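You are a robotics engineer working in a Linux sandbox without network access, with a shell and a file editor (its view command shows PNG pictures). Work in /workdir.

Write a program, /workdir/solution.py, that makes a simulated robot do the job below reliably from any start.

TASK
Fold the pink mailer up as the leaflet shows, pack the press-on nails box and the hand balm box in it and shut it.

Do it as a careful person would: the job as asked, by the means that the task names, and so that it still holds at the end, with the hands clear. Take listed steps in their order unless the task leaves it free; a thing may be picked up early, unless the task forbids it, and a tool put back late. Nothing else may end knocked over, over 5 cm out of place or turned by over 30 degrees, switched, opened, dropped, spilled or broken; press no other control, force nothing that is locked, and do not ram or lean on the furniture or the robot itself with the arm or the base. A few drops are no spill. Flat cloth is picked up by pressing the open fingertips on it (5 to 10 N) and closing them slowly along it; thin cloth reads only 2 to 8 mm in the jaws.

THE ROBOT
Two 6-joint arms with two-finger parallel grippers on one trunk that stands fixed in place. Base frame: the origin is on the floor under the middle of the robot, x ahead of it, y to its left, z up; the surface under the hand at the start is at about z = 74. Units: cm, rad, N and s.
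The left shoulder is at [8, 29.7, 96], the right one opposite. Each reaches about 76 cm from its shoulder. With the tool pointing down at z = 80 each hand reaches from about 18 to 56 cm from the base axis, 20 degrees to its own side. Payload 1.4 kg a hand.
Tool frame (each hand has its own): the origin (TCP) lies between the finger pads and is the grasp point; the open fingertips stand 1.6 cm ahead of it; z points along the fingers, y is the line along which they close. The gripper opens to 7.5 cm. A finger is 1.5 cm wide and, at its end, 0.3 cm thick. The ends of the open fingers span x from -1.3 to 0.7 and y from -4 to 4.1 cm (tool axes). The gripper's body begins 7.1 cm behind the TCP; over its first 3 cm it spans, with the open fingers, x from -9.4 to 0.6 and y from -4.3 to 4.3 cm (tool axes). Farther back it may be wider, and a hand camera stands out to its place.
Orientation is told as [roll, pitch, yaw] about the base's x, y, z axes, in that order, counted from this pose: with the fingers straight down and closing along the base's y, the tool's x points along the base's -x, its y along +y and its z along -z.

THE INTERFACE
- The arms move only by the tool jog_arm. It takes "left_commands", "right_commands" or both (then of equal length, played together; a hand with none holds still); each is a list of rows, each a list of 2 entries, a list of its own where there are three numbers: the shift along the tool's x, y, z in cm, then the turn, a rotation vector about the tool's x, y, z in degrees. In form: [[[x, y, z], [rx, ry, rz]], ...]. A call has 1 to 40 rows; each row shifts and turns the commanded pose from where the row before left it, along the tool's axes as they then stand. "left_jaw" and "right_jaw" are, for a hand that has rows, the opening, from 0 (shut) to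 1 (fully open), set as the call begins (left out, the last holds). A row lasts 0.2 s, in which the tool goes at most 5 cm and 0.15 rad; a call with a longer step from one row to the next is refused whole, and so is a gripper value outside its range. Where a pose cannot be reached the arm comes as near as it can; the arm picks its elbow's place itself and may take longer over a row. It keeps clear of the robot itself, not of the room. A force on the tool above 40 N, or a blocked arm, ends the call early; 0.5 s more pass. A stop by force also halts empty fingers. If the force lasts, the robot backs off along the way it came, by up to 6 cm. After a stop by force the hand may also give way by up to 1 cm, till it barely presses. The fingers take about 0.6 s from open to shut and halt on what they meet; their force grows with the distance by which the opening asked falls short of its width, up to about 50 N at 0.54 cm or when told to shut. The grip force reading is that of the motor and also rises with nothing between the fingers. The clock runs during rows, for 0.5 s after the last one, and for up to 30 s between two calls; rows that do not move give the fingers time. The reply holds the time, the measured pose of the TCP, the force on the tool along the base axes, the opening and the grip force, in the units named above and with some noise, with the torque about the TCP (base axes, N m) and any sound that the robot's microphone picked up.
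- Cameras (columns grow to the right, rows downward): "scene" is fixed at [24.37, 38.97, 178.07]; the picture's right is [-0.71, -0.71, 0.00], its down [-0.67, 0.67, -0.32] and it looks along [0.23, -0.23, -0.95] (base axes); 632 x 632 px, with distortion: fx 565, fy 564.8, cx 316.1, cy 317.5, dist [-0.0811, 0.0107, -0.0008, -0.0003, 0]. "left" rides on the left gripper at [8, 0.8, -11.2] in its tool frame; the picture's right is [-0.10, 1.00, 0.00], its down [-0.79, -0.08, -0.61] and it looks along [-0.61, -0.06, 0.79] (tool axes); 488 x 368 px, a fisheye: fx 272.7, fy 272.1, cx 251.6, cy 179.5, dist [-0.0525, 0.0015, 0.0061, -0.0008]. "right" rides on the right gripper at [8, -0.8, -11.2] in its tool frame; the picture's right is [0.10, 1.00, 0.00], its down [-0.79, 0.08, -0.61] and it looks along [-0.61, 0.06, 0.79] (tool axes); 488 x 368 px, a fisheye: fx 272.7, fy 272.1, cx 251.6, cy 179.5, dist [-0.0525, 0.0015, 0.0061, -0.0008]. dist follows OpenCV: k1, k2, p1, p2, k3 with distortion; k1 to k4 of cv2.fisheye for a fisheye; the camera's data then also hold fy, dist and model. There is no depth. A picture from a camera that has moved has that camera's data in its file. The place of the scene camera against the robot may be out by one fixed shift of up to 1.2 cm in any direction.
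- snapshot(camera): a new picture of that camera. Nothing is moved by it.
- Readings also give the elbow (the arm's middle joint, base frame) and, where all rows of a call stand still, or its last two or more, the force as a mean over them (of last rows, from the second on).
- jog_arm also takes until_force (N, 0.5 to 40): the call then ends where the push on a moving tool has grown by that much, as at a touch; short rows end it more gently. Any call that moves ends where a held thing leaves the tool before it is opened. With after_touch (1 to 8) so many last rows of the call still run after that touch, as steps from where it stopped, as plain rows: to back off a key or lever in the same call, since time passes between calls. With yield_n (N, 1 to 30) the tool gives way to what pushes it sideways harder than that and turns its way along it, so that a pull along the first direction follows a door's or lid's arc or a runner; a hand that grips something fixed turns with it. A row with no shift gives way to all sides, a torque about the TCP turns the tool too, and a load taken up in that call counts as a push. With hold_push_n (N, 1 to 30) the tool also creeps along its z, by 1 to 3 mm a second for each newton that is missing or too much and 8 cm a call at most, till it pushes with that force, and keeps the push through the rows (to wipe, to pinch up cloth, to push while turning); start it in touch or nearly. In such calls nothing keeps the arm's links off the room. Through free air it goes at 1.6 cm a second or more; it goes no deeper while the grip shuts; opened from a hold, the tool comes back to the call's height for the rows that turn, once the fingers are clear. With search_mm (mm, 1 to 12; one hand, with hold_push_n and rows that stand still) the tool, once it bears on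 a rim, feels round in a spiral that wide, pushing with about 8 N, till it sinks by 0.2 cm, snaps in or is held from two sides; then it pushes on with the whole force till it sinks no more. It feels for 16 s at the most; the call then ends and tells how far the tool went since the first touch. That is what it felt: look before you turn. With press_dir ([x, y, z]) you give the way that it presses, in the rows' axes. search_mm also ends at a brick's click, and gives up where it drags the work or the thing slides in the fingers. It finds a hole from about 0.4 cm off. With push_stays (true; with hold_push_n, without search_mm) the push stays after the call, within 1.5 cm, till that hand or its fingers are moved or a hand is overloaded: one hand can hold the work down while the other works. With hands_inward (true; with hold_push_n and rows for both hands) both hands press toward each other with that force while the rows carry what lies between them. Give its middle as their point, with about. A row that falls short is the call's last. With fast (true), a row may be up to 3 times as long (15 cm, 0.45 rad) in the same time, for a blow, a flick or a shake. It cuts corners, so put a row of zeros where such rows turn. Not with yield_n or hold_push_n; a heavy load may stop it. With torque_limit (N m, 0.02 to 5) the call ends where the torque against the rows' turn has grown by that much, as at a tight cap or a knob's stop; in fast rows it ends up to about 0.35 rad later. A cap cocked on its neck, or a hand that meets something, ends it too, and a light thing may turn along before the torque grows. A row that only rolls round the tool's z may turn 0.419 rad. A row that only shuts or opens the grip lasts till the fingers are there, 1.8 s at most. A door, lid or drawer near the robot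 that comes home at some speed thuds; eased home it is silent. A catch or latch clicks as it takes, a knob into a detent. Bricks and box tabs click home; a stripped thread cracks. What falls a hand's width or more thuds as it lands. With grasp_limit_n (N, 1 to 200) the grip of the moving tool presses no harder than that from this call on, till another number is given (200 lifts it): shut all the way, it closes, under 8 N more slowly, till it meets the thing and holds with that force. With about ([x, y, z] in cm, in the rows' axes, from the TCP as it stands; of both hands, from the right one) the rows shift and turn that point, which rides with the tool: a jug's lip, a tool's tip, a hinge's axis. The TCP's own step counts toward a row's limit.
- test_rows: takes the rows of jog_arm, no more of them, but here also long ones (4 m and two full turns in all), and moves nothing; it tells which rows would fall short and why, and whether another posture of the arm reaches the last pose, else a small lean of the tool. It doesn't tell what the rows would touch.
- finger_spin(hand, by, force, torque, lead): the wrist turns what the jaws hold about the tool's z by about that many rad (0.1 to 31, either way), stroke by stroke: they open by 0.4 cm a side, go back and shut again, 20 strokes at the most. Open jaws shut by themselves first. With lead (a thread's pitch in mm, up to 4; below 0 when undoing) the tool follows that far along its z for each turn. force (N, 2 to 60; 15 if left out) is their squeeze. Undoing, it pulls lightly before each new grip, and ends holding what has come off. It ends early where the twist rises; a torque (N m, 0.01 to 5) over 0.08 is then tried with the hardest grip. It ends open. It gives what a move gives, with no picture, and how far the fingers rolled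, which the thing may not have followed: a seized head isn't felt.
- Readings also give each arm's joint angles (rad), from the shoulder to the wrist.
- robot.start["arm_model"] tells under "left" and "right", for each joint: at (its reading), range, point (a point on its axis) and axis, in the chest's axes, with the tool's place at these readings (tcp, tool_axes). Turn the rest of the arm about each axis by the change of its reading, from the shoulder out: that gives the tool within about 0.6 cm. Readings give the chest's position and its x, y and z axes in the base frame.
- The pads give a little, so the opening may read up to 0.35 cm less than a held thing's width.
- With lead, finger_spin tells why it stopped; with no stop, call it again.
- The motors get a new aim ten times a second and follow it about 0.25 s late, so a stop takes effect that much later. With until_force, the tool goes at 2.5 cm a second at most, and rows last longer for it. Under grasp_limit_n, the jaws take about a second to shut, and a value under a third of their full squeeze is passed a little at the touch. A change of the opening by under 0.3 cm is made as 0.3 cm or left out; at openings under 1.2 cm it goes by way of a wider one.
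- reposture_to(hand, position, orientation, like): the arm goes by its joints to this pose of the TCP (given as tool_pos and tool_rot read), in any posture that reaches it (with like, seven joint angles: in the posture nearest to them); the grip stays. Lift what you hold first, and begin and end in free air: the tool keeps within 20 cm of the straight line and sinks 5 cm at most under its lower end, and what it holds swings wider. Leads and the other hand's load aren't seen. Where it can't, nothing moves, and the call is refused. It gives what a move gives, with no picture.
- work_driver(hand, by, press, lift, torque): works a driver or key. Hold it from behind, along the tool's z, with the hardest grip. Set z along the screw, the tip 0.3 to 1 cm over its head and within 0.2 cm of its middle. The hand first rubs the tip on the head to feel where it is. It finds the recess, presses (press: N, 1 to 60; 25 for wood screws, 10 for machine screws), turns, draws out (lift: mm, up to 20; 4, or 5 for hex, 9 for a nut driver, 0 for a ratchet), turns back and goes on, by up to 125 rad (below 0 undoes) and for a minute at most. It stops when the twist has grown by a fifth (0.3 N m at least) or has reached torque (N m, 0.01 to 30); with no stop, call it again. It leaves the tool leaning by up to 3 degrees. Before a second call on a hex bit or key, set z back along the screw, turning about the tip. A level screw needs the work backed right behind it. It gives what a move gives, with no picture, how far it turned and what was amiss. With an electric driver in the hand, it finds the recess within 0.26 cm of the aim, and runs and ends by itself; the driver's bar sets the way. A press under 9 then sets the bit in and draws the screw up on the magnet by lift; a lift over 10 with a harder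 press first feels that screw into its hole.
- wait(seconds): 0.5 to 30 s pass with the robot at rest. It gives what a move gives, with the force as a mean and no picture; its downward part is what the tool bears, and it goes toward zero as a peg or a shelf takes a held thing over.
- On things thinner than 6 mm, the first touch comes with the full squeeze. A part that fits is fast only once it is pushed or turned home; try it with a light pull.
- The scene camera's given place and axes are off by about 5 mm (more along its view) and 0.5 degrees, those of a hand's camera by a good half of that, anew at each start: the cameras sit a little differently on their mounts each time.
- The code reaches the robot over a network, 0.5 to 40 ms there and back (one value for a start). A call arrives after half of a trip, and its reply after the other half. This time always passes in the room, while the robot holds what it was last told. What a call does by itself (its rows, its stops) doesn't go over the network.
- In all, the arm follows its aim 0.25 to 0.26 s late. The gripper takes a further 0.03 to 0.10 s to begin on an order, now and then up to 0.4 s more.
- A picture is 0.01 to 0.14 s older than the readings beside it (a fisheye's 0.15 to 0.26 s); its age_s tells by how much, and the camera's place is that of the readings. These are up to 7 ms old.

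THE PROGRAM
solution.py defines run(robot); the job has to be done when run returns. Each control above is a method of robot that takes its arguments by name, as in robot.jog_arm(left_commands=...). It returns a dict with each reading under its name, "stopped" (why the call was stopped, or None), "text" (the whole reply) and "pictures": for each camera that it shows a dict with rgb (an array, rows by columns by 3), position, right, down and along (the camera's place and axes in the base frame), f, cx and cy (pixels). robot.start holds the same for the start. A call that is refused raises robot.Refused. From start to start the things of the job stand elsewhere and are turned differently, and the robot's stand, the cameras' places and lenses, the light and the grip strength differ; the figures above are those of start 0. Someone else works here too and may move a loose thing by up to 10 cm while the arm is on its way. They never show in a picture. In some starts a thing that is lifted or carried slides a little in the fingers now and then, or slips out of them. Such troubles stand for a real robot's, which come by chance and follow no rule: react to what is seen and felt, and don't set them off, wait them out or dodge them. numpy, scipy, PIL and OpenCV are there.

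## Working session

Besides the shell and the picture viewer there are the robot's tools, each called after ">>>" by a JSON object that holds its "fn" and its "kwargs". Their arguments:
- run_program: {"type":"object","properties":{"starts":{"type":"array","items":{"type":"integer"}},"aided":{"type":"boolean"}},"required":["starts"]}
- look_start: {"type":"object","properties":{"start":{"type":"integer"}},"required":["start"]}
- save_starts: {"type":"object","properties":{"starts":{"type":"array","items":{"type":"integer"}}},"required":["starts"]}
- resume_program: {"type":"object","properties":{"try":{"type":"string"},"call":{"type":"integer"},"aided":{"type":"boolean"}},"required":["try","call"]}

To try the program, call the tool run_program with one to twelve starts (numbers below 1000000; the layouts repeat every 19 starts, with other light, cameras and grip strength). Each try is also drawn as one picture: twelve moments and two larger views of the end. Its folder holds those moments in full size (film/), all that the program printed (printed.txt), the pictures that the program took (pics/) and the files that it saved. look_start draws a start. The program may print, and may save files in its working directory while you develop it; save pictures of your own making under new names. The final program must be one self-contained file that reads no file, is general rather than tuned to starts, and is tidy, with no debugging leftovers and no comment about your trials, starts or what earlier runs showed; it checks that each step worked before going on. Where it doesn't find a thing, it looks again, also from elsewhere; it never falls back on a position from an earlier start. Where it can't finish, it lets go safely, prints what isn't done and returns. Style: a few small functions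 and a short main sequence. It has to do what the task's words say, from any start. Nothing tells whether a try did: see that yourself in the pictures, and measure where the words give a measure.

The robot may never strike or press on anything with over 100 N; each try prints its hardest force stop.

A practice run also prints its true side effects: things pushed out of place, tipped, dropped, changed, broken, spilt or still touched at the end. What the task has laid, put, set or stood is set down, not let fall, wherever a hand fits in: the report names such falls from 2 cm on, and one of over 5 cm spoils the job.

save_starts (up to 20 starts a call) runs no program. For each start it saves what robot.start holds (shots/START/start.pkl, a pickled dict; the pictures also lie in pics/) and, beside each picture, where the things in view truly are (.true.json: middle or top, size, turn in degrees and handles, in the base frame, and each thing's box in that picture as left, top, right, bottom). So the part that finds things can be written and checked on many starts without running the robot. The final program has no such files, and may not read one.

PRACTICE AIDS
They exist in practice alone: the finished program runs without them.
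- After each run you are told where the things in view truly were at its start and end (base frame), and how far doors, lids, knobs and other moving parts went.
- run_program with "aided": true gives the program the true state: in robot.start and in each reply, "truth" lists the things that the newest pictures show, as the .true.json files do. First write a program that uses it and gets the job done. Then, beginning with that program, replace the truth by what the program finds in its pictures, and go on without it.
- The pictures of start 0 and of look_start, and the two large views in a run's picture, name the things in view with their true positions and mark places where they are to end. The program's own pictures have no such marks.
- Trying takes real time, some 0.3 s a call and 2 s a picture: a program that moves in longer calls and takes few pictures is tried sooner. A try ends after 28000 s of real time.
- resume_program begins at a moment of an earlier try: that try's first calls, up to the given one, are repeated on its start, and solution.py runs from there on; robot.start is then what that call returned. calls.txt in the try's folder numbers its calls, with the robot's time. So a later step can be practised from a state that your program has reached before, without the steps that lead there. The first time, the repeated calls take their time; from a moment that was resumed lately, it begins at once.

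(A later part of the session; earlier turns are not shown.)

```bash
cd /workdir/dev; cat p6_job.py p7_fold.py
```

```text
# ---------------------------------------------------------------- the job

CAMERAS = ("scene", "left", "right")


class Trouble(Exception):
    """A step cannot be finished."""


def insist(problem, tries, step, *arguments):
    """Repeat a step until it reports that it has worked."""
    if not any(step(*arguments) for _ in range(tries)):
        raise Trouble(problem)


def fit_mailer(outlines, shape):
    """Refine the mailer's place and the fold that tilts its lid. Returns its shape and the share of its border that fits."""
    def scene_of(numbers):
        trial = changed(shape, keys, numbers)
        return [(mailer_faces(trial, o.view.frame[:3, 3]), o.view.frame) for o in outlines]

    keys = PLACE + ("lid" if shape["left rim"] else "back",)
    numbers, misses = fit(outlines, scene_of, [1, 1, 4] + [4] * (shape["back"] > 0))
    return changed(shape, keys, numbers), (misses < 3).sum() / max(len(misses), 60)


def search_mailer(view, shape, turns):
    """Search a whole view for the mailer, turned by up to so many degrees. Returns its shape and how well it matches."""
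    def outlines_at(yaw):
        faces = mailer_faces({**shape, "yaw": yaw}, eye)
        return [eye + (face - eye) * (TABLE - eye[2]) / (face[:, 2:] - eye[2]) - middle for face in faces]

    eye, middle = view.frame[:3, 3], mailer_frame(shape)[:3, 3]
    evidence = view.from_above(view.masks["pink"] * 1.0 - view.masks["wood"])
    score, *place = best_match(evidence, outlines_at, shape["yaw"] + np.arange(-turns, turns, 4))
    return {**shape, **dict(zip(PLACE, place))}, score


class Job:
    """The arms, the cameras and what is known about the mailer."""

    def __init__(self, robot):
        self.arms = Arms(robot)
        self.eyes = Eyes(robot, self.arms)
        self.shape = dict(FLAT, x=0, y=0, yaw=-90)
        self.spot = None
        self.filled = CARD

    def tip(self, axes, point, side=0.0):
        """The hand's pose with a fingertip (side: its place along the tool's y) at a point, all in the mailer's axes."""
        return mailer_frame(self.shape) @ pose(axes, point - axes @ (TIP + side * Y))

    def place_of(self, hand, side=0.0):
        """Where a fingertip is, in the mailer's axes."""
        return apply(inv(mailer_frame(self.shape)) @ self.arms.where(hand), TIP + side * Y)

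    def push(self, hand, T, force):
        return pushing(hand, T, turn(Z, self.shape["yaw"]) @ force)

    def go(self, hand, path, jaw=None, **options):
        return self.arms.move({hand: path}, jaws={} if jaw is None else {hand: jaw}, **options)

    def holds_card(self, hand):
        return 0.12 < self.arms.opening(hand) < 1.15

    def pinch(self, hand):
        self.go(hand, [], 0, hold=3, grasp_limit_n=200)
        return self.holds_card(hand)

    def release(self, hand, opening):
        self.go(hand, [self.arms.where(hand)])
        self.go(hand, [], opening, hold=1)

    def sweep(self, hand, stations, tip=TIP, tolerance=1.0):
        """Take a fingertip through (pose, expected force) stations, aiming farther where the card holds it back."""
        lead = np.zeros(3)
        for T, force in stations:
            for _ in range(3):
                self.go(hand, [pose(p=lead) @ pushing(hand, T, force, tip)], speed=12 if apply(T, tip)[2] > TABLE + 1.3 else 3)
                miss = apply(T, tip) - apply(self.arms.where(hand), tip)
                miss -= unit(force) * min(0, miss @ unit(force))
                lead = np.clip(lead + 0.7 * miss, (-5, -5, -1.5), (5, 5, 1.5))
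                if norm(miss) < tolerance:
                    break

    def travel(self, goals, jaws):
        """Bring hands to new poses by way of a height that clears the walls."""
        def high(T):
            return raised(T, max(0, TABLE + 10 - T[2, 3]))

        now = {hand: self.arms.where(hand) for hand in goals}
        closing = {hand: width for hand, width in jaws.items() if width < self.arms.opening(hand)}
        self.arms.move({hand: [T, high(T)] for hand, T in now.items() if T[2, 3] < TABLE + 9}, 22)
        self.arms.move({hand: [high(T)] for hand, T in goals.items()}, 22, closing)
        self.arms.move({hand: [high(T), T] for hand, T in goals.items()}, jaws=jaws)

    def lookout(self, hand, farther=0):
        s = SIDE[hand]
        return self.tip(leaning(32, 90 - 125 * s), ((17 + farther) * s, -5.5, 11))

    def track(self, cameras, fold=None):
        """Fit the mailer's place, and a fold if one is named, to new pictures. Returns the share of its border that fits."""
        def agreement(shape):
            return sum(o.agreement(mailer_faces(shape, o.view.frame[:3, 3])) for o in outlines)

        outlines = [card_outline(self.eyes.look(camera)) for camera in cameras]
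        fits = [fit_mailer(outlines, self.shape)]
        if fits[0][1] < 0.65 and cameras[0] == "scene":
            fits.append(fit_mailer(outlines, search_mailer(outlines[0].view, self.shape, 40)[0]))
        self.shape, share = max(fits, key=lambda found: found[1])
        for _ in range(2 if fold else 0):
            expected = self.shape[fold]
            angles = sorted(range(-51, 94 if fold == "lid" else 121, 3), key=lambda a: abs(a - expected))
            self.shape, share = fit_mailer(outlines, max((folded(self.shape, fold, a) for a in angles), key=agreement))
            if abs(self.shape[fold] - expected) < 7:
                break
        return share

    def watch(self, hand, fold=None):
        self.travel({hand: self.lookout(hand, 6)}, {hand: OPEN})
        self.track(["scene", hand], fold)

    def inspect(self, fold=None):
        self.travel({hand: self.lookout(hand) for hand in HANDS}, dict.fromkeys(HANDS, OPEN))
        self.track(CAMERAS, fold)


# ---------------------------------------------------------------- setting out

def clear_view(job):
    for hand, s in SIDE.items():
        job.arms.reposture(hand, pose(turn(Z, -45 * s) @ DOWN, (22, -50 * s, 100)))


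def find_blank(job):
    """Look for the flat blank with the scene camera and, failing that, with each hand's."""
    for camera in CAMERAS * 2:
        if camera in HANDS:
            job.go(camera, [pose(leaning(10, 180), (30, -18 * SIDE[camera], 102))], OPEN, hold=2)
        view = job.eyes.look(camera)
        shape, score = search_mailer(view, {**job.shape, "yaw": -90}, 180)
        if score > 0.45:
            job.shape = fit_mailer([card_outline(view)], shape)[0]
            return
        clear_view(job)
    raise Trouble("the mailer was not found")


def work_spot(job):
    """The place for the blank that suits the arms best and leaves room round it, also for the hands."""
    def cost(spot):
        least_room = sample(room, cells(apply(flat_pose(*spot), points))).min()
        return norm((np.array(spot) - (37, 11, -87)) * (6, 1, 1)) + 30 * max(0, 1.6 - least_room)

    view = job.eyes.look("scene")
    blank = distance_to(view.draw(mailer_faces(job.shape, 200 * Z))) < 6
    taken = opened(view.from_above(~view.masks["wood"] & ~blank) > 0.5, 4) & (GRID[..., 0] > 25)
    room = distance_to(taken) * CELL
    hands = [(-31, 0, 0), (-31, 8, 0), (25, -2, 0), (25, 2, 0), (17.5, 9, 0), (17.5, 12, 0)]
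    points = np.vstack(mailer_faces(dict(FLAT, x=0, y=0, yaw=0), 200 * Z) + [hands])
    return min(((x, y, yaw) for x in range(35, 38) for y in range(4, 30) for yaw in range(-93, -80, 3)), key=cost)


def drag_blank(job):
    """Slide the blank toward the work spot under a pressed fingertip of each hand."""
    paths, places = {}, [between(mailer_frame(job.shape), flat_pose(*job.spot), t) for t in np.linspace(0, 1, 12)]
    for hand, point in (("left", (-5, 9, CARD)), ("right", (15, 3.5, CARD))):
        way = [reaching(hand, apply(place, point)) for place in places]
        pull = (way[-1] - way[0])[:3, 3]
        pressed = [pushing(hand, T, pull * min(4, k + 1) / max(norm(pull), 1) - 7 * Z) for k, T in enumerate(way)]
        paths[hand] = [raised(way[0], 4)] + landing(hand, way[0], 7) + pressed + [pressed[-1], way[-1], raised(way[-1], 7)]
    job.arms.move({hand: path[:1] for hand, path in paths.items()}, jaws=dict.fromkeys(HANDS, 0))
    job.arms.move(paths)


def settle_blank(job, tolerance):
    for _ in range(6):
        if norm((np.array([job.shape[key] for key in PLACE]) - job.spot) * (1, 0.5, 0.3)) < tolerance:
            return
        drag_blank(job)
        find_blank(job)


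def calibrate(job):
    """Look at the flat blank from the kinds of pose in which the hands will work. True if it was seen well."""
    settle_blank(job, 1)
    middle = flat_pose(np.clip(job.shape["x"], 32, 38), job.shape["y"], -90)
    flips = {hand: np.array([s, 1, 1]) for hand, s in SIDE.items()}
    views = {hand: [] for hand in HANDS}
    for fingers, camera, point in (((-0.5, 0.1, -1), (1, -0.4, 0), (9, -3, 10)),
                                   ((-0.6, 0.1, -1), (0, -1, 0), (12, 5, 9)),
                                   ((-0.1, 0.35, -1), (0, -1, 0), (11, 1, 10))):
        paths = {hand: [middle @ pose(aim(f * fingers, f * camera), f * point)] for hand, f in flips.items()}
        job.arms.move(paths, speed=24, jaws=dict.fromkeys(HANDS, OPEN), hold=1)
        for hand in HANDS:
            views[hand].append(job.eyes.raw(hand))
    if job.eyes.calibrate(views, job.shape):
        return True
    clear_view(job)
    find_blank(job)
    return False


def set_out_blank(job):
    clear_view(job)
    find_blank(job)
    job.spot = work_spot(job)
    insist("the hands' cameras could not make out the mailer", 3, calibrate, job)


# ---------------------------------------------------------------- folding

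FREE_EDGES = {"front": ((-2.9, -11.4, 0), -X),
              **{f"{side} {panel}": ((s * x, y, 0), -Y) for side, s in SIDE.items()
                 for panel, x, y in (("inner", 21.4, 0), ("outer", 21.4, 0), ("back ear", 14.15, 8.2))}}


class Crease:
    """Poses of an open hand that straddles a crease, given by where its outer fingertip is."""

    def __init__(self, job, panel, lean, back, opening):
        point, camera = FREE_EDGES[panel]
        self.panel, self.lean, self.back, self.opening = panel, lean, back, opening
        self.frame = panel_frames({**job.shape, panel: 0})[panel]
        inward = inv(self.frame) @ mailer_frame(job.shape)
        self.camera = X * np.sign(inward[0, :3] @ camera)
        self.along, self.length, _ = apply(inward, point)
        self.finger = TIP - self.camera[0] * opening / 2 * Y

    def at(self, angle, radius):
        lean = np.interp(angle, (10, 80), np.broadcast_to(self.lean, 2))
        axes = turn(X, -self.back) @ aim(-Z * cos(lean) - self.camera * sin(lean), self.camera)
        return self.frame @ pose(axes, turn(X, angle) @ [self.along, radius, -CARD / 2] - axes @ self.finger)

    def way(self, angle):
        return self.frame[:3, :3] @ turn(X, angle) @ Z

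    def swung(self, T, angle):
        return self.frame @ pose(turn(X, angle)) @ inv(self.frame) @ T


def nip_edge(job, panel, tilts):
    """Pinch a flat panel between its edge and the card behind its crease and tip it up, so that a gap stays under its edge."""
    def room(choice):
        crease = Crease(job, panel, choice[1], tilt, OPEN)
        return min(8, job.arms.room(choice[0], *(crease.swung(crease.at(0, crease.length), a) for a in (0, 42))))

    def tip_up(angles, grip):
        path = [pushing(hand, crease.swung(start, a), -16 * Z, crease.finger * [1, -min(a / 8, 0.8), 1]) for a in angles]
        return job.go(hand, path, 0, grasp_limit_n=grip)

    across, tilt = FREE_EDGES[panel][0][0], next(tilts) + (panel == "front")
    hand, lean = max([(h, lean) for h in HANDS[::-1 if across > 0 else 1] for lean in (10, 18, 26)], key=room)
    crease, other = Crease(job, panel, lean, tilt, OPEN), OTHER[hand]
    aside = job.lookout(other, 0 if SIDE[hand] * across > -5 else 16)
    job.travel({hand: raised(crease.at(0, crease.length + 0.4), 2.5), other: aside}, {hand: OPEN})
    job.arms.wait(0.5)
    if job.track([hand]) > 0.35:
        crease = Crease(job, panel, lean, tilt, OPEN)
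        start = crease.at(0, crease.length + 0.4)
        job.go(hand, [raised(start, 2.5)] * 2 + landing(hand, start, 16))
        held = tip_up((0.3, 0.6, 0.9, 1.2, 5, 8), 7.9) and tip_up((13, 19, 25, 32, 39, 39.5, 40), 12) and job.arms.opening(hand) > 3
        job.go(hand, [crease.swung(start, 38)] * 2 + [raised(crease.swung(start, 25), 4)], OPEN, grasp_limit_n=200)
        if held:
            job.shape[panel] = 14
            return True
    job.inspect()
    settle_blank(job, 3.5)
    return False


def lift_edge(job, panel):
    insist(f"the {panel} panel would not lift", 15, nip_edge, job, panel, cycle((1.3, 1.3, 2.4, 0.3, 3.3)))


def pin(job, hand, axes, point, force, jaw=OPEN):
    pinned = job.tip(axes, point)
    job.travel({hand: raised(pinned, 2)}, {hand: jaw})
    job.go(hand, landing(hand, pinned, force))


def fold_over(job, hand, crease, force, limit):
    """Slip a finger under a lifted panel, press the panel over to an angle and let it spring back."""
    length, first, rest = crease.length, max(0, job.shape[crease.panel] - 30), 0.62 * limit - 10
    bite = 0.8 + 0.13 * length
    job.travel({hand: crease.at(first + 80 / length, length + 1.1)}, {hand: crease.opening})
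    job.go(hand, [crease.at(first + rise / length, length + beyond)
                  for rise, beyond in ((33, 0.9), (17, 0.8), (17, 0.1), (22, -bite / 3), (33, -2 * bite / 3))])
    angles = [a for a in (15, *np.linspace(35, limit, limit // 22), limit) if a > first + 10]
    job.sweep(hand, [(crease.at(a, length - bite), force * crease.way(np.clip(a - 10, 70, 150))) for a in angles], crease.finger)
    job.arms.wait(3.5)
    job.shape[crease.panel] = rest
    job.go(hand, [crease.at(a, length - bite) for a in np.linspace(limit, 0.65 * rest, 6)] + [crease.at(0.65 * rest, length + 2)])


def stands(job, panel):
    """Whether a panel that was folded over has sprung back to upright. If it still lies flat, its edge is lifted anew."""
    job.inspect(panel)
    if job.shape[panel] < 13:
        lift_edge(job, panel)
    return job.shape[panel] > 82


def fold_front(job):
    pin(job, "right", leaning(37, 0), (7.7, 5, CARD), 19)
    fold_over(job, "left", Crease(job, "front", 30, 8, OPEN), 4.5, 164)
    job.shape.update({side + " front ear": -35 for side in HANDS})
    return stands(job, "front")


def fold_back_ear(job, hand):
    if hand == "left":
        pin(job, "right", leaning(28, -30), (5.5, 7, CARD), 9)
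    else:
        pin(job, "left", leaning(12, -100), (-6, 15, CARD), 9)
    fold_over(job, hand, Crease(job, hand + " back ear", 15, 35, 4), 1, 173)
    return stands(job, hand + " back ear")


def hold_front(job, hand, along, press):
    """Pinch the standing front wall and bear down on it."""
    job.travel({hand: job.tip(leaning(32, 90 - 90 * SIDE[hand]), (along * SIDE[hand], -HALF_DEPTH, 3.5))}, {hand: 3.5})
    if job.pinch(hand):
        job.go(hand, [pushing(hand, job.arms.where(hand), -press * Z)])
    return job.holds_card(hand)


def swing_flap(job, hand, panel, height, lean, force, first, *angles):
    """Turn an upright flap right round with one finger and pinch it to its wall, so that it springs back to square.
    Returns the width of that pinch."""
    def at(angle, gap=4.5):
        radius = np.interp(abs(angle), (20, 90, 120, 177), (3.4, 3.1, 2.6, 2))
        point = height * np.sign(frame[2, 0]), radius * cos(angle), radius * sin(angle)
        axes = leaning(lean, job.shape["yaw"] + 90 - 90 * SIDE[hand] + np.interp(angle, (70, 130), (twist, 3)))
        return pose(axes, apply(frame, point) - axes @ (TIP + gap / 2 * Y * np.sign(axes[:, 1] @ frame[:3, 2])))

    frame, twist, away = panel_frames({**job.shape, panel: 0})[panel], 6, pose(p=-(3 + 3.5 * cos(lean)) * Z)
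    while twist < 24 and job.arms.room(hand, at(first) @ away, at(20), at(70) @ away) < 8:
        twist += 2
    job.travel({hand: at(first) @ away}, {hand: 4.5})
    job.go(hand, [at(first)])
    job.sweep(hand, [(at(a), force * frame[:3, :3] @ turn(X, a - 5) @ Z) for a in (*angles, 78, 101, 124)], tolerance=0.8)
    job.go(hand, [pushing(hand, at(177, 0), -0.5 * force * frame[:3, 1])], 0, hold=2)
    job.arms.wait(3.5)
    width = job.arms.opening(hand)
    job.go(hand, [at(angle) for angle in (120, 105, 90, 70)] + [at(70) @ away], 4.5)
    return width


def swung_in(job, panel, width):
    """Whether a flap is folded: two layers were pinched or, where the pinch was too shallow to tell, it looks square."""
    if 0.35 < width < 1.15:
        job.shape[panel] = 99
        job.inspect()
        return True
    job.inspect(panel)
    return 0.27 < width < 1.15 and job.shape[panel] > 80


def fold_front_ear(job, hand):
    panel, other = hand + " front ear", OTHER[hand]
    width = swing_flap(job, hand, panel, 3.35, 32, 1, -95, -14, 9, 32, 55) if hold_front(job, other, 6.2, 3) else 0
    job.release(other, 3)
    return swung_in(job, panel, width)


def swing_held(job, hand, panel, angle, push=0, press=0):
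    """Turn a panel that a hand holds to an angle, pushing along the way and pressing down (N)."""
    hinge, start = panel_frames(job.shape)[panel], job.arms.where(hand)
    path = [hinge @ pose(turn(X, a)) @ inv(hinge) @ start for a in np.linspace(0, angle - job.shape[panel], 12)]
    job.go(hand, [pushing(hand, T, push * unit(np.cross(hinge[:3, 0], (T - hinge)[:3, 3])) - press * Z) for T in path[1:]])
    job.shape[panel] = angle


def raise_back(job):
    """Turn the back wall up by its left ear, as far as one grip allows. True if it is upright; the ear is then still held."""
    ear = panel_frames({**job.shape, "left back ear": 92})["left back ear"]
    grip = pose(leaning(-8, job.shape["yaw"] - 90), apply(ear, (3.6, 3.4, 0)))
    job.travel({"left": raised(grip, 6.5)}, {"left": 4})
    pin(job, "right", leaning(30, 0), (4.3, 0, CARD), 14, 0)
    job.go("left", [grip])
    if job.pinch("left"):
        swing = min(65, 87 - job.shape["back"])
        swing_held(job, "left", "back", job.shape["back"] + swing, push=2.5)
        if job.shape["back"] > 77:
            job.watch("right", "back")
        if swing + 89 - job.shape["back"] < 71:
            swing_held(job, "left", "back", 89, press=4)
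            return True
        job.arms.wait(3)
    if job.holds_card("left"):
        swing_held(job, "left", "back", 0.63 * job.shape["back"] - 10)
    job.release("left", 2.5)
    job.go("left", [job.arms.where("left") @ pose(p=-6 * Z)])
    job.inspect("back")
    return False


def back_stands(job, hand):
    """Look with a hand's camera whether the back wall is upright; a locked side wall keeps it so."""
    job.watch(hand, None if job.shape["left rim"] else "back")
    return job.shape["back"] > 83


def hold_side(job, hand):
    """Take the mailer over by pinching one side, which keeps the back wall up and the mailer from turning."""
    if not back_stands(job, hand):
        job.release("left", 3.5)
        job.inspect("back")
        insist("the back wall would not stand", 6, raise_back, job)
    grip = job.tip(leaning(35, -90), (8.6 * SIDE[hand], 0.8, 0.9))
    job.travel({hand: raised(grip, 6.5)}, {hand: 4.5})
    job.go(hand, [raised(grip, 1), grip], speed=10)
    job.release(OTHER[hand] if job.pinch(hand) else hand, 3.5)
    return job.holds_card(hand)


def carry(job, hand, x, y):
    """Slide the mailer, held by one side, to a place square to the robot. True if it is there and still held."""
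    if not job.holds_card(hand):
        insist(f"the mailer's {hand} side could not be held", 3, hold_side, job, hand)
    if not back_stands(job, OTHER[hand]):
        job.release(hand, 3.5)
        return False
    start = job.arms.where(hand)
    end = flat_pose(x, y, -88) @ inv(mailer_frame(job.shape)) @ start
    job.go(hand, [start, raised(start, 0.4), raised(end, 0.4), raised(end, -0.4)], speed=10)
    end = job.arms.where(hand)
    job.go(hand, [pushing(hand, end, -6 * Z, apply(inv(end), (x, y, TABLE)))])
    job.shape.update(x=x, y=y, yaw=-88)
    job.watch(OTHER[hand])
    return job.holds_card(hand) and norm((job.shape["x"] - x, job.shape["y"] - y)) < 2


def roll_side(job, hand):
    """Push a side flap upright, roll the hand about its outer fingertip so that the inner one breaks the rim's crease,
    and pinch the doubled wall flat near its foot. True if it is between the fingers."""
    def at(out, up, roll, lean=33):
        return job.tip(turn(Y, s * roll) @ leaning(lean, -90), (s * (HALF_LENGTH + out), -0.4, up), -s * gap / 2)

    def press_on(T, push, press):
        job.arms.move({hand: [job.push(hand, T, (-s * push, 0, -press))], other: [job.push(other, held, (s * push, 0, -6))]}, 10)

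    s, gap, other = SIDE[hand], 3.3, OTHER[hand]
    held = job.arms.where(other)
    job.travel({hand: at(14, 4, 45, 10)}, {hand: gap})
    job.go(hand, [at(7, 5.2, 50, 20), at(2, 5.1, 50)], speed=10)
    for roll, push, press in ((50, 4.5, 1.5), (35, 4.5, 3), (18, 3.5, 4.5), (0, 2.5, 5.5)):
        press_on(at(0, 5.1, roll), push, press)
    if job.place_of(hand)[2] < 6.2:
        press_on(at(0.4, 2.8, 0), 0, 3)
        job.arms.wait(3)
        for _ in range(4):
            job.go(hand, [pushing(hand, job.tip(leaning(24, -90), (s * (HALF_LENGTH - 1), -1.2, 1.4)), -2 * Z)], gap)
            if job.pinch(hand) and job.arms.opening(hand) > 0.65:
                return True
            if job.arms.opening(hand) < 1:
                break
    job.release(hand, gap)
    job.go(hand, [raised(job.arms.where(hand), 7 - job.place_of(hand)[2]), at(7, 6, 50, 20), at(14, 4, 45, 10)])
    return False


def seat_tabs(job, hand):
    """Ease the pinch on a doubled wall and draw it down. True once its tabs have clicked into their slots."""
    start = job.arms.where(hand)
    for grip in (7.9, 10, 6, 12):
        job.go(hand, [job.arms.where(hand)], 0, hold=1, grasp_limit_n=grip)
        for press in (9, 13, 17, 21):
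            job.go(hand, [pushing(hand, start, -press * Z)], speed=8)
            if "click" in job.arms.heard:
                job.go(hand, [pose(start[:3, :3], job.arms.where(hand)[:3, 3])], 0, grasp_limit_n=200)
                return True
        job.release(hand, 2)
        job.go(hand, [start])
        job.pinch(hand)
    return False


def fold_side(job, hand, y):
    outer, other = hand + " outer", OTHER[hand]
    insist("the mailer could not be moved", 4, carry, job, other, 38.5, y)
    if job.shape[outer] < 25:
        fold_over(job, hand, Crease(job, outer, (10, 28), 35, 4), 1, 94)
        job.watch(hand, outer)
    job.arms.heard = ""
    if job.shape[outer] < 25 or not roll_side(job, hand):
        return False
    if not seat_tabs(job, hand):
        raise Trouble(f"the {hand} wall's tabs would not click home")
    job.shape.update({f"{hand} {panel}": 90 for panel in ("outer", "rim", "inner", "front ear", "back ear")}, front=90, back=90)
    job.release(other, 3.5)
    return True


def fold_mailer(job):
    set_out_blank(job)
    for panel in ("right inner", "right back ear", "left inner", "left back ear", "front"):
        lift_edge(job, panel)
    job.inspect()
    insist("the front wall would not stand", 4, fold_front, job)
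    for hand in HANDS:
        insist(f"the {hand} front ear would not fold in", 4, fold_front_ear, job, hand)
    for hand in HANDS:
        insist(f"the {hand} back ear would not fold in", 4, fold_back_ear, job, hand)
    insist("the back wall would not stand", 6, raise_back, job)
    for hand, y in (("left", job.shape["y"]), ("right", min(job.shape["y"] + 3, 23))):
        insist(f"the {hand} wall would not fold", 5, fold_side, job, hand, y)
    insist("the mailer could not be moved", 4, carry, job, "right", 34, 15)
    job.release("right", 3.5)
    job.inspect()
```

```bash
cd /workdir/dev; cat p8_pack.py p9_shut.py; cat aid.py; cat e8.py e9.py
```

```text
# ---------------------------------------------------------------- packing

BOX_HEIGHT, BOARD = 1.7, 0.8


class Box:
    """One of the cartons: its looks and where it lies."""

    def __init__(self, name, colour, length, width):
        self.name, self.colour, self.length, self.width = name, colour, length, width
        self.edge = along_outline(np.array([(1, 1), (-1, 1), (-1, -1), (1, -1)]) * (length / 2, width / 2))
        self.frame = None

    def faces(self, frame):
        return [apply(frame, self.edge + z * Z) for z in np.linspace(0, BOX_HEIGHT, 4)]


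def support(job, view, place):
    """The height of what a carton lies on at a place: the mailer's contents, the board or the table."""
    if (np.abs(apply(inv(mailer_frame(job.shape)), (*place, 0))[:2]) < (HALF_LENGTH, HALF_DEPTH)).all():
        return TABLE + job.filled
    near = norm(GRID[..., :2] - place, axis=2) < 5.5
    wood, grey = (view.from_above(mask)[near].sum() for mask in (view.masks["wood"], view.masks["grey"] & ~view.masks["black"]))
    return TABLE + BOARD * (grey > wood)


def see_box(job, box, camera):
    """Look for a carton within the right hand's reach. True if it was found."""
    view = job.eyes.look(camera)
    patch = view.masks[box.colour] | view.masks["white"]
    blobs = cv2.connectedComponents((distance_to(patch) < 2).astype(np.uint8))[1]
    patch &= np.isin(blobs, blobs[opened(view.masks[box.colour], 3)])
    evidence = view.from_above(patch, TABLE + 2)
    evidence = (evidence - cv2.blur(evidence, (35, 35))) * (norm((GRID - shoulder("right"))[..., :2], axis=2) < 76)
    score, *place = best_match(evidence, lambda yaw: box.faces(flat_pose(0, 0, yaw))[:1], range(0, 180, 5))
    if score < 0.45:
        return False
    z = support(job, view, place[:2])
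    numbers, misses = fit([Outline(view, patch, ~view.masks["black"])],
                          lambda numbers: [(box.faces(flat_pose(*(place + numbers), z)), view.frame)], [1.5, 1.5, 10])
    box.frame = flat_pose(*(place + numbers), z)
    return (misses < 2.5).sum() > max(25, 0.4 * len(misses))


def grasp_pose(job, box):
    """The pose that takes a carton across its middle and can also set it down in the mailer; None if out of reach."""
    yaw = turn_vector(box.frame[:3, :3])[2]
    for lean in range(24, 37, 3):
        poses = [pose(axes, box.frame[:3, 3] + 0.25 * Z - axes @ TIP) for axes in (leaning(lean, yaw), leaning(lean, yaw + 180))]
        best = max(poses, key=lambda T: job.arms.room("right", raised(T, 3)))
        if job.arms.room("right", raised(best, 3)) > 6:
            return best


def hover_pose(job, box):
    grasp = grasp_pose(job, box)
    return reaching("right", box.frame[:3, 3] + 9 * Z, 15) if grasp is None else grasp @ pose(p=-9 * Z)


def find_box(job, box):
    """Find a carton and bring the right hand over it for a close look."""
    for spot in (None, (28, -52), (40, -30), (45, -10)):
        if spot:
            job.travel({"right": reaching("right", (*spot, TABLE + 18), 10)}, {"right": OPEN})
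        seen = see_box(job, box, "scene") or see_box(job, box, "right")
        for _ in range(4 * seen):
            before = box.frame
            job.travel({"right": hover_pose(job, box)}, {"right": OPEN})
            job.arms.wait(0.5)
            if not see_box(job, box, "right"):
                break
            if norm((box.frame - before)[:2, 3]) < 2.5:
                return
    raise Trouble(f"the {box.name} was not found")


def turn_box(job, box):
    """Hook one end of a far carton and pull it round, so that the carton points more toward the shoulder."""
    ends = [apply(box.frame, (end * (box.length / 2 - 1.2), 0, 0.8)) for end in (1, -1)]
    end = min(ends, key=lambda point: norm(point - shoulder("right")))
    out = box.frame[:3, 1] * np.sign(box.frame[:3, 1] @ (end - shoulder("right")))
    behind, pulled = (reaching("right", end + out * (box.width / 2 + step), 25) for step in (2.2, -4.5))
    job.travel({"right": raised(behind, 4)}, {"right": 0})
    job.go("right", [raised(behind, 1), behind, pulled, between(pulled, behind, 0.2), raised(between(pulled, behind, 0.2), 4)], speed=6)


def bring_box(job, box):
    """Take a carton and set it down in the middle of the mailer, unless it is lost on the way."""
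    def over(u, height):
        return job.tip(leaning(lean, 0), (u, -0.25 - 2 * (height > 8), height))

    def held():
        return abs(job.arms.opening("right") - box.width) < 0.7

    grasp = grasp_pose(job, box)
    lean = np.degrees(np.arccos(-grasp[2, 2]))
    job.go("right", [raised(grasp, 3), raised(grasp, 1), raised(grasp, 0.4), grasp], speed=10)
    job.go("right", [], 0, hold=2, grasp_limit_n=7.9)
    if held():
        job.go("right", [raised(grasp, 3), raised(grasp @ pose(p=-5 * Z), 4), over(23, 9)])
        job.track(["scene", "left"])
    if held():
        job.go("right", [over(0, 9)])
    if held():
        job.go("right", [over(0, 6)] + landing("right", over(0, job.filled + 0.25), 1), speed=8)
        job.release("right", box.width + 0.6)
        job.go("right", [over(0, 6), over(0, 10)], speed=10)
    job.go("right", [], OPEN, hold=2, grasp_limit_n=200)


def packed(job, box):
    corners = apply(inv(mailer_frame(job.shape)) @ box.frame, box.edge)
    return (np.abs(corners[:, :2] - (0, 0.5)) < (7.6, 5.3)).all()


def pack(job, box):
    """One attempt to get a carton into the mailer. True if it is then seen to lie there."""
    job.travel({"right": job.lookout("right", 6)}, {"right": OPEN})
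    find_box(job, box)
    if grasp_pose(job, box) is None:
        turn_box(job, box)
        return False
    bring_box(job, box)
    job.track(CAMERAS)
    return see_box(job, box, "right") and packed(job, box)


def pack_boxes(job):
    job.watch("left")
    for box in (Box("press-on nails box", "purple", 9.5, 5.2), Box("hand balm box", "green", 10.0, 4.0)):
        insist(f"the {box.name} would not go in", 12, pack, job, box)
        job.filled += BOX_HEIGHT
    job.inspect()


# ---------------------------------------------------------------- shutting

def twist_wing(job, hand):
    """Take a wing from above and turn it well forward, so that it stays half folded. True if it was held throughout."""
    panel, away = hand + " wing", pose(p=-7 * Z)
    axes = leaning(39, job.shape["yaw"] + 90 - SIDE[hand] * (90 + job.shape[panel]))
    grip = pose(axes, apply(panel_frames(job.shape)[panel], (-6.4 * SIDE[hand], 2.8, 0)) - axes @ TIP)
    job.travel({hand: grip @ away}, {hand: 4.5})
    job.go(hand, [grip])
    if job.pinch(hand):
        swing_held(job, hand, panel, 108)
        job.arms.wait(3)
        swing_held(job, hand, panel, 62)
    held = job.holds_card(hand)
    job.release(hand, 4.5)
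    job.go(hand, [job.arms.where(hand) @ away, grip @ away])
    return held


def fold_wing(job, hand):
    panel, other = hand + " wing", OTHER[hand]
    ready = hold_front(job, other, 3.5, 14) and twist_wing(job, hand)
    width = swing_flap(job, hand, panel, 4, 56, 2.5, 32) if ready else 0
    job.release(other, 3)
    return swung_in(job, panel, width)


def bend_tuck(job):
    """Take the tuck flap from the right and twist it over, leaning the lid back to spare the wrist."""
    def at(angle):
        axes = aim((-cos(22), -sin(22), 0), -Y)
        lid = np.interp(angle, (45, 102), (job.shape["lid"], -25))
        return panel_frames({**job.shape, "lid": lid, "tuck": angle})["tuck"] @ pose(axes, (5.2, 2.6, 0) - axes @ TIP)

    away, bent = pose(p=-10 * Z), False
    if hold_front(job, "left", 2.5, 12):
        job.travel({"right": job.tip(leaning(56, 0), (17, 4, 11))}, {"right": 6})
        job.go("right", [at(0) @ away, at(0) @ away, at(0)])
        if job.pinch("right"):
            job.go("right", [at(angle) for angle in range(0, 103, 17)])
            job.arms.wait(3.5)
            bent = job.holds_card("right") and norm(turn_vector((inv(at(102)) @ job.arms.where("right"))[:3, :3])) < 15
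            job.go("right", [at(angle) for angle in (80, 65, 50)])
            job.shape["tuck"] = 52
        job.release("right", 3)
        job.go("right", [job.arms.where("right") @ away])
    job.release("left", 3)
    job.inspect()
    return bent


def fork(job, y, z, pitch, press=3, side=0.0):
    """The left hand astride the lid's edge: one fingertip for the tuck flap, one for the lid."""
    return pushing("left", job.tip(turn(X, pitch) @ leaning(28, 180), (0, y, z), side), -press * Z, TIP + side * Y)


def tuck_in(job):
    """Lower the fork until the tuck flap is bent under the lid, then swing the two down as one, behind the front wall."""
    edge = HALF_DEPTH - LID * sin(job.shape["lid"])
    job.go("left", [raised(job.arms.where("left"), 12), fork(job, edge + 0.9, 23, 0, 0)], 6)
    for y, z, pitch, gap in ((edge + 0.9, 20.4, -9, 6), (edge - 3.5, 16.5, -20, 6), (2.5, 14, -20, 6), (2.4, 10.1, -20, 5.2)):
        job.go("left", [fork(job, y, z, pitch)], gap, speed=6)
    job.go("left", [pushing("left", job.arms.where("left"), -5 * Z)], 4.7)
    _, y, z = job.place_of("left", -2.35)
    job.shape["lid"] = np.degrees(np.arctan2(HALF_DEPTH - y, z - 6)) - 19
    swing_held(job, "left", "lid", 75, press=3)


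def close_lid(job):
    """Tuck the lid in and press it home. True if it stays shut."""
    job.go("right", [job.lookout("right", 6)])
    tuck_in(job)
    radius = norm(job.place_of("left", 2.35) - (0, HALF_DEPTH, 6))
    for lid, pitch, gap, press in ((76, 15, 5.2, 3), (80, 5, 6.2, 3), (91, -4, 6.2, 4), (91, -4, 6.2, 9)):
        job.go("left", [fork(job, HALF_DEPTH - radius * sin(lid), 6.1 + radius * cos(lid), pitch, press, gap / 2)], gap, speed=6)
    job.arms.wait(3.5)
    job.shape.update(lid=90, tuck=90)
    job.go("left", [job.arms.where("left"), fork(job, 0, 20, 0, 0)], speed=6)
    job.go("left", [raised(job.lookout("left"), 9)])
    job.inspect("lid")
    return job.shape["lid"] > 72


def shut_mailer(job):
    for hand in HANDS:
        insist(f"the {hand} wing would not fold in", 4, fold_wing, job, hand)
    insist("the tuck flap would not bend", 3, bend_tuck, job)
    insist("the lid would not stay shut", 3, close_lid, job)


# ---------------------------------------------------------------- main sequence

def let_go(job):
    """Open both hands and draw them back from whatever they touch."""
    for hand in HANDS:
        job.release(hand, min(OPEN, job.arms.opening(hand) + 2.5))
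        job.go(hand, [job.arms.where(hand) @ pose(p=-8 * Z)], speed=8)


def run(robot):
    job = Job(robot)
    to_do = {"folded": fold_mailer, "packed": pack_boxes, "shut": shut_mailer}
    try:
        for name, stage in list(to_do.items()):
            stage(job)
            del to_do[name]
        print("The mailer is folded, packed and shut.")
    except (Trouble, robot.Refused) as trouble:
        let_go(job)
        print(f"The mailer is not {', not '.join(to_do)}: {trouble}.")

import builtins, pickle, copy, sys, traceback
OUT = open("out.txt", "w") if "robot_dev" not in sys.modules else sys.stdout
def print(*a, **k):
    builtins.print(*a, file=OUT, flush=True, **k)
np.set_printoptions(precision=2, suppress=True, linewidth=200)
SHORT = {"front wall": "F", "back wall": "B", "right outer wall": "Ro", "left outer wall": "Lo", "right wall top": "Rt", "left wall top": "Lt",
         "right inner wall": "Ri", "left inner wall": "Li", "right front ear": "RF", "left front ear": "LF", "right back ear": "RB", "left back ear": "LB",
         "lid": "lid", "left lid wing": "Lw", "right lid wing": "Rw", "tuck flap": "T"}
def truth(r):
    ang, M, info = {}, None, None
    for t in r.get("truth") or []:
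        if t["name"] == "pink mailer":
            M = flat_pose(*t["centre"][:2], t["yaw"]); info = (t["centre"], t["yaw"], t["tilt"])
        elif "now" in t:
            ang[SHORT[t["name"][12:]]] = t["now"]
    return M, ang, info
class Spy:
    """Logs every call with its reply."""
    def __init__(self, robot):
        self._robot, self.log, self.start, self.Refused, self.arms, self.tag, self.extra = robot, [], robot.start, robot.Refused, None, "", None
    def __getattr__(self, name):
        def call(**kw):
            f = sys._getframe(1); names = []
            while f and f.f_code.co_name != "run":
                names.append(f.f_code.co_name); f = f.f_back
            r = getattr(self._robot, name)(**kw)
            a = self.arms
            st = copy.deepcopy({k: v for k, v in vars(a).items() if k not in ("robot", "reply", "heard")}) if a else None
            self.log.append(dict(tag=self.tag or ">".join([n for n in names[::-1] if n[0] != "<" and n not in ("play", "steps", "insist", "logged", "move", "go")][1:4]), name=name, r=r, arms=st, extra=copy.deepcopy(self.extra()) if self.extra else None))
            if r.get("stopped") or "out of reach" in r.get("text", ""):
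                print("!! call", len(self.log), r.get("stopped"), [(k, r[k]) for k in r if "reach" in k])
            for line in r.get("text", "").split("\n"):
                if any(w in line for w in ("click", "sound", "hear", "thud")): print("   SOUND at call", len(self.log), line)
            return r
        return call
    def save(self):
        for e in self.log:
            for p in e["r"].get("pictures", {}).values():
                if "rgb" in p: p["jpg"] = cv2.imencode(".jpg", np.ascontiguousarray(p.pop("rgb")), [cv2.IMWRITE_JPEG_QUALITY, 88])[1]
        pickle.dump(self.log, open("log.pkl", "wb"))
def begin(robot, run=None, n=0):
    spy = Spy(robot)
    if run:
        old = pickle.load(open(f"/workdir/runs/{run}/log.pkl", "rb"))[:n]
        spy.start = [e["r"] for e in old if "left_tool_pos" in e["r"]][-1]
        spy.log = [dict(e, r={k: v for k, v in e["r"].items() if k != "pictures"}) for e in old]
    spy.arms = g = Arms(spy)
    if run: vars(g).update(copy.deepcopy(old[-1]["arms"]))
    return g
def state(g, tag, cams=("scene",)):
    A = {}; M = I = None
    g.robot.tag = tag
    for c in cams:
        m, ang, info = truth(g.robot.snapshot(camera=c)); A.update(ang)
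        if m is not None: M, I = m, info
    g.robot.tag = ""
    print("##", len(g.robot.log), f"t={g.reply['time_s']}", tag, I, " ".join(f"{k}={A[k]:.0f}" for k in SHORT.values() if k in A and abs(A[k]) > 0.6))
    return M, A
def show(g, s, tag=""):
    M, C = g.where(s), g.goal[s]
    print("  ", len(g.robot.log), tag, s[0], "goal", C[:3, 3].round(1), "err", (M[:3, 3] - C[:3, 3]).round(2), "dq", (inverse(s, M) - inverse(s, C)).round(1), "F", g.reply[s + "_ft_force"], "w", g.opening(s))
def begin(robot, run=None, n=0):
    spy = Spy(robot)
    if run:
        old = pickle.load(open(f"/workdir/runs/{run}/log.pkl", "rb"))
        spy.start = pickle.load(open(f"/workdir/runs/{run}/start.pkl", "rb"))
    pickle.dump(spy.start, open("start.pkl", "wb"))
    job = Job(spy); spy.arms = job.arms
    spy.extra = lambda: ({k: v for k, v in vars(job).items() if k not in ("arms", "eyes")}, {k: v for k, v in vars(job.eyes).items() if k not in ("arms", "robot")})
    if run:
        spy.log = [dict(e, r={k: v for k, v in e["r"].items() if k != "pictures"}) for e in old[:n]]
        job.arms.reply = [e["r"] for e in old[:n] if "left_tool_pos" in e["r"]][-1]
        vars(job.arms).update(copy.deepcopy(old[n - 1]["arms"]))
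        vars(job).update(old[n - 1]["extra"][0]); vars(job.eyes).update(old[n - 1]["extra"][1])
    return job
def mark(job, tag):
    """A point to resume from."""
    spy = job.arms.robot
    spy.log[-1]["extra"] = copy.deepcopy(spy.extra()); spy.log[-1]["arms"] = copy.deepcopy({k: v for k, v in vars(job.arms).items() if k not in ("robot", "reply", "heard")})
    A = {}; I = None
    for e in spy.log[::-1]:
        if e["name"] != "snapshot":
            if A: break
            continue
        _, ang, info = truth(e["r"]); A = {**ang, **A}; I = I or info
    print("@@", len(spy.log), f"t={job.arms.reply['time_s']}", tag, "| est", " ".join(f"{job.shape[k]:.1f}" for k in PLACE), " ".join(f"{k}={job.shape[NAME[k]]:.0f}" for k in A if abs(job.shape[NAME[k]] - A[k]) > 8 or k == "B" and A[k] > 1), "| true", I, " ".join(f"{k}={A[k]:.0f}" for k in SHORT.values() if k in A and abs(A[k]) > 0.6))
NAME={"F":"front","B":"back","lid":"lid","T":"tuck"}
for c_,s_ in (("L","left"),("R","right")):
    NAME.update({c_+"o":s_+" outer",c_+"t":s_+" rim",c_+"i":s_+" inner",c_+"F":s_+" front ear",c_+"B":s_+" back ear",c_+"w":s_+" wing"})
def felt(g, h, tip=TIP):
    q = inverse(h, g.where(h))
    tau = np.radians(inverse(h, g.sent[h]) - inverse(h, g.read_pose(h)) - JOINT_LAG * g.drive[h] + JOINT_SAG) * JOINT_STIFFNESS
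    J = np.array([(apply(forward(h, q + dq), tip) - apply(forward(h, q - dq), tip)) / np.radians(200) for dq in np.eye(6)])
    wgt = 1 / (JOINT_LAG * JOINT_STIFFNESS)
    return np.linalg.lstsq(J * wgt[:, None], tau * wgt, rcond=None)[0]
def probe(job, h, c, panel, tag=""):
    g = job.arms; W = g.where(h); f = c.finger * [1, g.opening(h) / 2 / abs(c.finger[1]), 1]
    _, A, I = truth(g.robot.snapshot(camera=h))
    print("  ", len(g.robot.log), h[0], panel, tag, "out", (apply(inv(c.frame) @ W, f) + Z * CARD / 2)[1:], "in", (apply(inv(c.frame) @ W, f * [1, -1, 1]) + Z * CARD / 2)[1:], "F", (c.frame[:3, :3].T @ felt(g, h, f)).round(0)[1:],
          "w", g.opening(h), g.reply[h + "_finger_force"], [v for k, v in A.items() if NAME[k] == panel], I and I[0][:2])
TRACE = True
def trace(job, h, tip=TIP, tag=""):
    if not TRACE and "lead" in tag: return
    g = job.arms; _, A, I = truth(g.robot.snapshot(camera=h)); old = getattr(g.robot, "_last", None) if "_last" in vars(g.robot) else {}
    print("    .", len(g.robot.log), h[0], apply(inv(mailer_frame(job.shape)) @ g.where(h), tip).round(1), tag, " ".join(f"{k}={v:.0f}" for k, v in A.items() if abs(v - old.get(k, 0)) > 1.5), I and (*I[0], *I[1:]) if I and I != old.get("I") else "")
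    g.robot._last = {**old, **{k: v for k, v in A.items() if abs(v - old.get(k, 0)) > 1.5}, "I": I or old.get("I")}
def boxes(job, box, camera, score, misses):
    t = [t for t in job.arms.robot.log[-1]["r"].get("truth") or [] if t["name"] == box.name]
    print("   box", len(job.arms.robot.log), camera, box.colour, f"{score:.2f} {(misses < 2.5).mean():.2f}", box.frame[:3, 3].round(1), round(turn_vector(box.frame[:3, :3])[2]) % 180, "| true", t and (t[0]["centre"], t[0]["yaw"] % 180, t[0]["tilt"]))

_insist = insist
def insist(problem, tries, step, *arguments):
    def logged(*a):
        ok = step(*a)
        mark(a[0], ("ok " if ok else "FAIL ") + step.__name__ + " " + " ".join(getattr(x, "colour", str(x) if isinstance(x, str) else "") for x in a[1:]))
        return ok
    return _insist(problem, tries, logged, *arguments)
_see_box = see_box
def see_box(job, box, camera):
    ok = _see_box(job, box, camera)
    t = [t for t in job.arms.robot.log[-1]["r"].get("truth") or [] if t["name"] == box.name]
    if not ok or t and (norm(box.frame[:2, 3] - t[0]["centre"][:2]) > 1.3) or not t:
        print("   box", len(job.arms.robot.log), camera, box.colour, ok, box.frame is not None and (box.frame[:3, 3].round(1), round(turn_vector(box.frame[:3, :3])[2]) % 180), "| true", t and (t[0]["centre"], t[0]["yaw"] % 180, t[0]["tilt"]))
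    return ok
main = run
def play(robot, steps, *resume):
    job = begin(robot, *resume)
    try:
        steps(job)
        print("DONE")
    except Trouble as e:
        print("TROUBLE", e); let_go(job)
    except Exception:
        print(traceback.format_exc()[-900:])
    finally:
        job.arms.robot.save()

def traced(job, *names):
    """Trace after every go() made inside the named functions."""
    go = job.go
    def wrapped(hand, *a, **k):
        r = go(hand, *a, **k)
        stack = [f.name for f in traceback.extract_stack()]
        if any(n in stack for n in names) and "travel" not in stack:
            w = job.arms.opening(hand)
            tip = min((TIP + s * w / 2 * Y for s in (-1, 1)), key=lambda t: apply(job.arms.where(hand), t)[0])
            trace(job, hand, tip, f"w{w}")
        return r
    Job.go = staticmethod(wrapped)

def traced_roll(job):
    move = job.arms.move
    def wrapped(paths, *a, **k):
        r = move(paths, *a, **k)
        stack = [f.name for f in traceback.extract_stack()]
        if "press_on" in stack or "roll_side" in stack and "pinch" in stack:
            hand = list(paths)[0]; s = SIDE[hand]; W = inv(mailer_frame(job.shape)) @ job.arms.where(hand); p = apply(W, TIP - s * job.arms.opening(hand) / 2 * Y)
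            A = truth(job.arms.robot.snapshot(camera=hand))[1]; c = hand[0].upper()
            print(f" ~{s * p[0] - HALF_LENGTH:.1f},{p[2]:.1f}/{np.degrees(np.arctan2(-s*W[0,2],-W[2,2])):.0f}:", *(round(A.get(c + k, -1)) for k in "oti"), end="\n" if "pinch" in stack else "")
        return r
    Arms.move = staticmethod(wrapped)


def steps(job):
    if "robot_dev" not in sys.modules: traced(job, "fold_wing", "close_lid"); traced_roll(job)
    fold_mailer(job)
    pack_boxes(job)
    shut_mailer(job)


def run(robot):
    play(robot, steps)


SPOTS = "efgh"
FOLDS = dict(front=90, back=90, **{f"{h}_{p}": 90 for h in HANDS for p in ("outer", "rim", "inner", "front_ear", "back_ear")})
def steps(job):
    if "robot_dev" not in sys.modules: traced(job, "fold_wing", "close_lid")
    shut_mailer(job)


def run(robot):
    play(robot, steps, "069_start13", 418)
```

>>> {"fn": "resume_program", "kwargs": {"try": "069_start13", "call": 418, "aided": true}}

```text
start 13: the program ran to its end; ended at 657 s after 153 calls; force stops 0; side effects: none; picture: runs/070_start13/film.png
truly, at the start (base frame, cm): pink mailer middle [25.3, 19.0, 74.1], turned -73.0 degrees; press-on nails box middle [43.3, -13.6, 75.6], turned -115.0 degrees; pink mailer inside top [25.6, 19.1, 74.3], turned -73.0 degrees; hand balm box middle [51.8, -17.5, 75.6], turned -115.0 degrees; guest towel middle [23.6, -44.0, 76.1], its own corners [[19.2, -39.2, 74.3], [25.2, -45.5, 74.6], [31.5, -54.0, 74.6], [28.8, -33.4, 74.5]], 35% lying open; pink mailer back wall middle [33.5, 21.5, 74.1], turned to -0.0 degrees (shut 90.0, open 0.0); pink mailer right outer wall middle [28.8, 7.3, 74.1], turned to -0.0 degrees (shut 90.0, open 0.0); pink mailer right back ear middle [36.6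, 10.4, 74.1], turned to 0.0 degrees (shut 90.0, open 0.0); pink mailer right wall top middle [29.7, 4.2, 74.1], turned to 0.0 degrees (shut 90.0, open 0.0); pink mailer front wall middle [17.1, 16.5, 74.1], turned to 0.0 degrees (shut 90.0, open 0.0); pink mailer right front ear middle [20.5, 5.6, 74.1], turned to -0.0 degrees (shut 90.0, open 0.0); pink mailer right inner wall middle [30.7, 1.1, 74.1], turned to 0.0 degrees (shut 90.0, open 0.0); pink mailer lid middle [41.5, 23.9, 74.1], turned to -0.0 degrees (shut 90.0, open 0.0); pink mailer right lid wing middle [44.6, 14.0, 74.1], turned to 0.0 degrees (shut 90.0, open 0.0); pink mailer left back ear middle [30.0, 32.4, 74.1], turned to 0.0 degrees (shut 90.0, open 0.0); pink mailer left outer wall middle [21.7, 30.7, 74.1], turned to -0.0 degrees (shut 90.0, open 0.0)
truly, at the end (base frame, cm): pink mailer right wall top middle [34.8, 5.3, 80.0], turned to 80.9 degrees (shut 90.0, open 0.0); pink mailer left wall top middle [33.4, 23.3, 80.0], turned to 81.9 degrees (shut 90.0, open 0.0); pink mailer right outer wall middle [34.8, 5.0, 77.1], turned to 89.6 degrees (shut 90.0, open 0.0); pink mailer right inner wall middle [34.7, 5.7, 77.2], turned to 98.3 degrees (shut 90.0, open 0.0); pink mailer left outer wall middle [33.4, 23.6, 77.1], turned to 89.6 degrees (shut 90.0, open 0.0); pink mailer left inner wall middle [33.4, 22.9, 77.2], turned to 97.3 degrees (shut 90.0, open 0.0); pink mailer lid middle [34.1, 14.3, 79.7], turned to 91.3 degrees (shut 90.0, open 0.0); pink mailer front wall middle [28.4, 13.9, 77.0], turned to 89.3 degrees (shut 90.0, open 0.0); pink mailer tuck flap middle [28.7, 13.9, 76.9], turned to 88.2 degrees (shut 90.0, open 0.0); pink mailer back wall middle [39.7, 14.7, 77.1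], turned to 91.1 degrees (shut 90.0, open 0.0); order board middle [47.4, -15.5, 74.4], turned -115.0 degrees; staff t-shirt middle [30.6, 68.8, 79.0], its own corners (two of the hem, then the upper outer ends) [[34.9, 78.8, 74.6], [33.1, 75.5, 74.5], [26.6, 78.5, 77.5], [28.1, 78.5, 74.8]], the middle of its top edge [28.4, 63.0, 82.2], 12% lying open; wash tub middle [30.0, 68.5, 78.0], turned 0.0 degrees; guest towel middle [23.6, -44.0, 76.1], its own corners [[19.2, -39.2, 74.3], [25.2, -45.5, 74.6], [31.5, -54.0, 74.6], [28.8, -33.4, 74.5]], 35% lying open
truly, parts that move: pink mailer back wall turns from 90 (shut) to 0 (open) degrees: -0 at the start, -0 to 91.3 on the way, 91.1 at the end; pink mailer right outer wall turns from 90 (shut) to 0 (open) degrees: -0 at the start, -0.1 to 90.7 on the way, 89.6 at the end; pink mailer right back ear turns from 90 (shut) to 0 (open) degrees: 0 at the start, 0 to 172 on the way, 89.5 at the end; pink mailer right wall top turns from 90 (shut) to 0 (open) degrees: 0 at the start, 0 to 99 on the way, 80.9 at the end; pink mailer front wall turns from 90 (shut) to 0 (open) degrees: 0 at the start, 0 to 159.4 on the way, 89.3 at the end; pink mailer right front ear turns from 90 (shut) to 0 (open) degrees: -0 at the start, -72.9 to 172 on the way, 89.5 at the end; pink mailer right inner wall turns from 90 (shut) to 0 (open) degrees: 0 at the start, 0 to 109.7 on the way, 98.3 at the end; pink mailer lid turns from 90 (shut) to 0 (open) degrees: -0 at the start, -12.9 to 91.3 on the way, 91.3 at the end
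```

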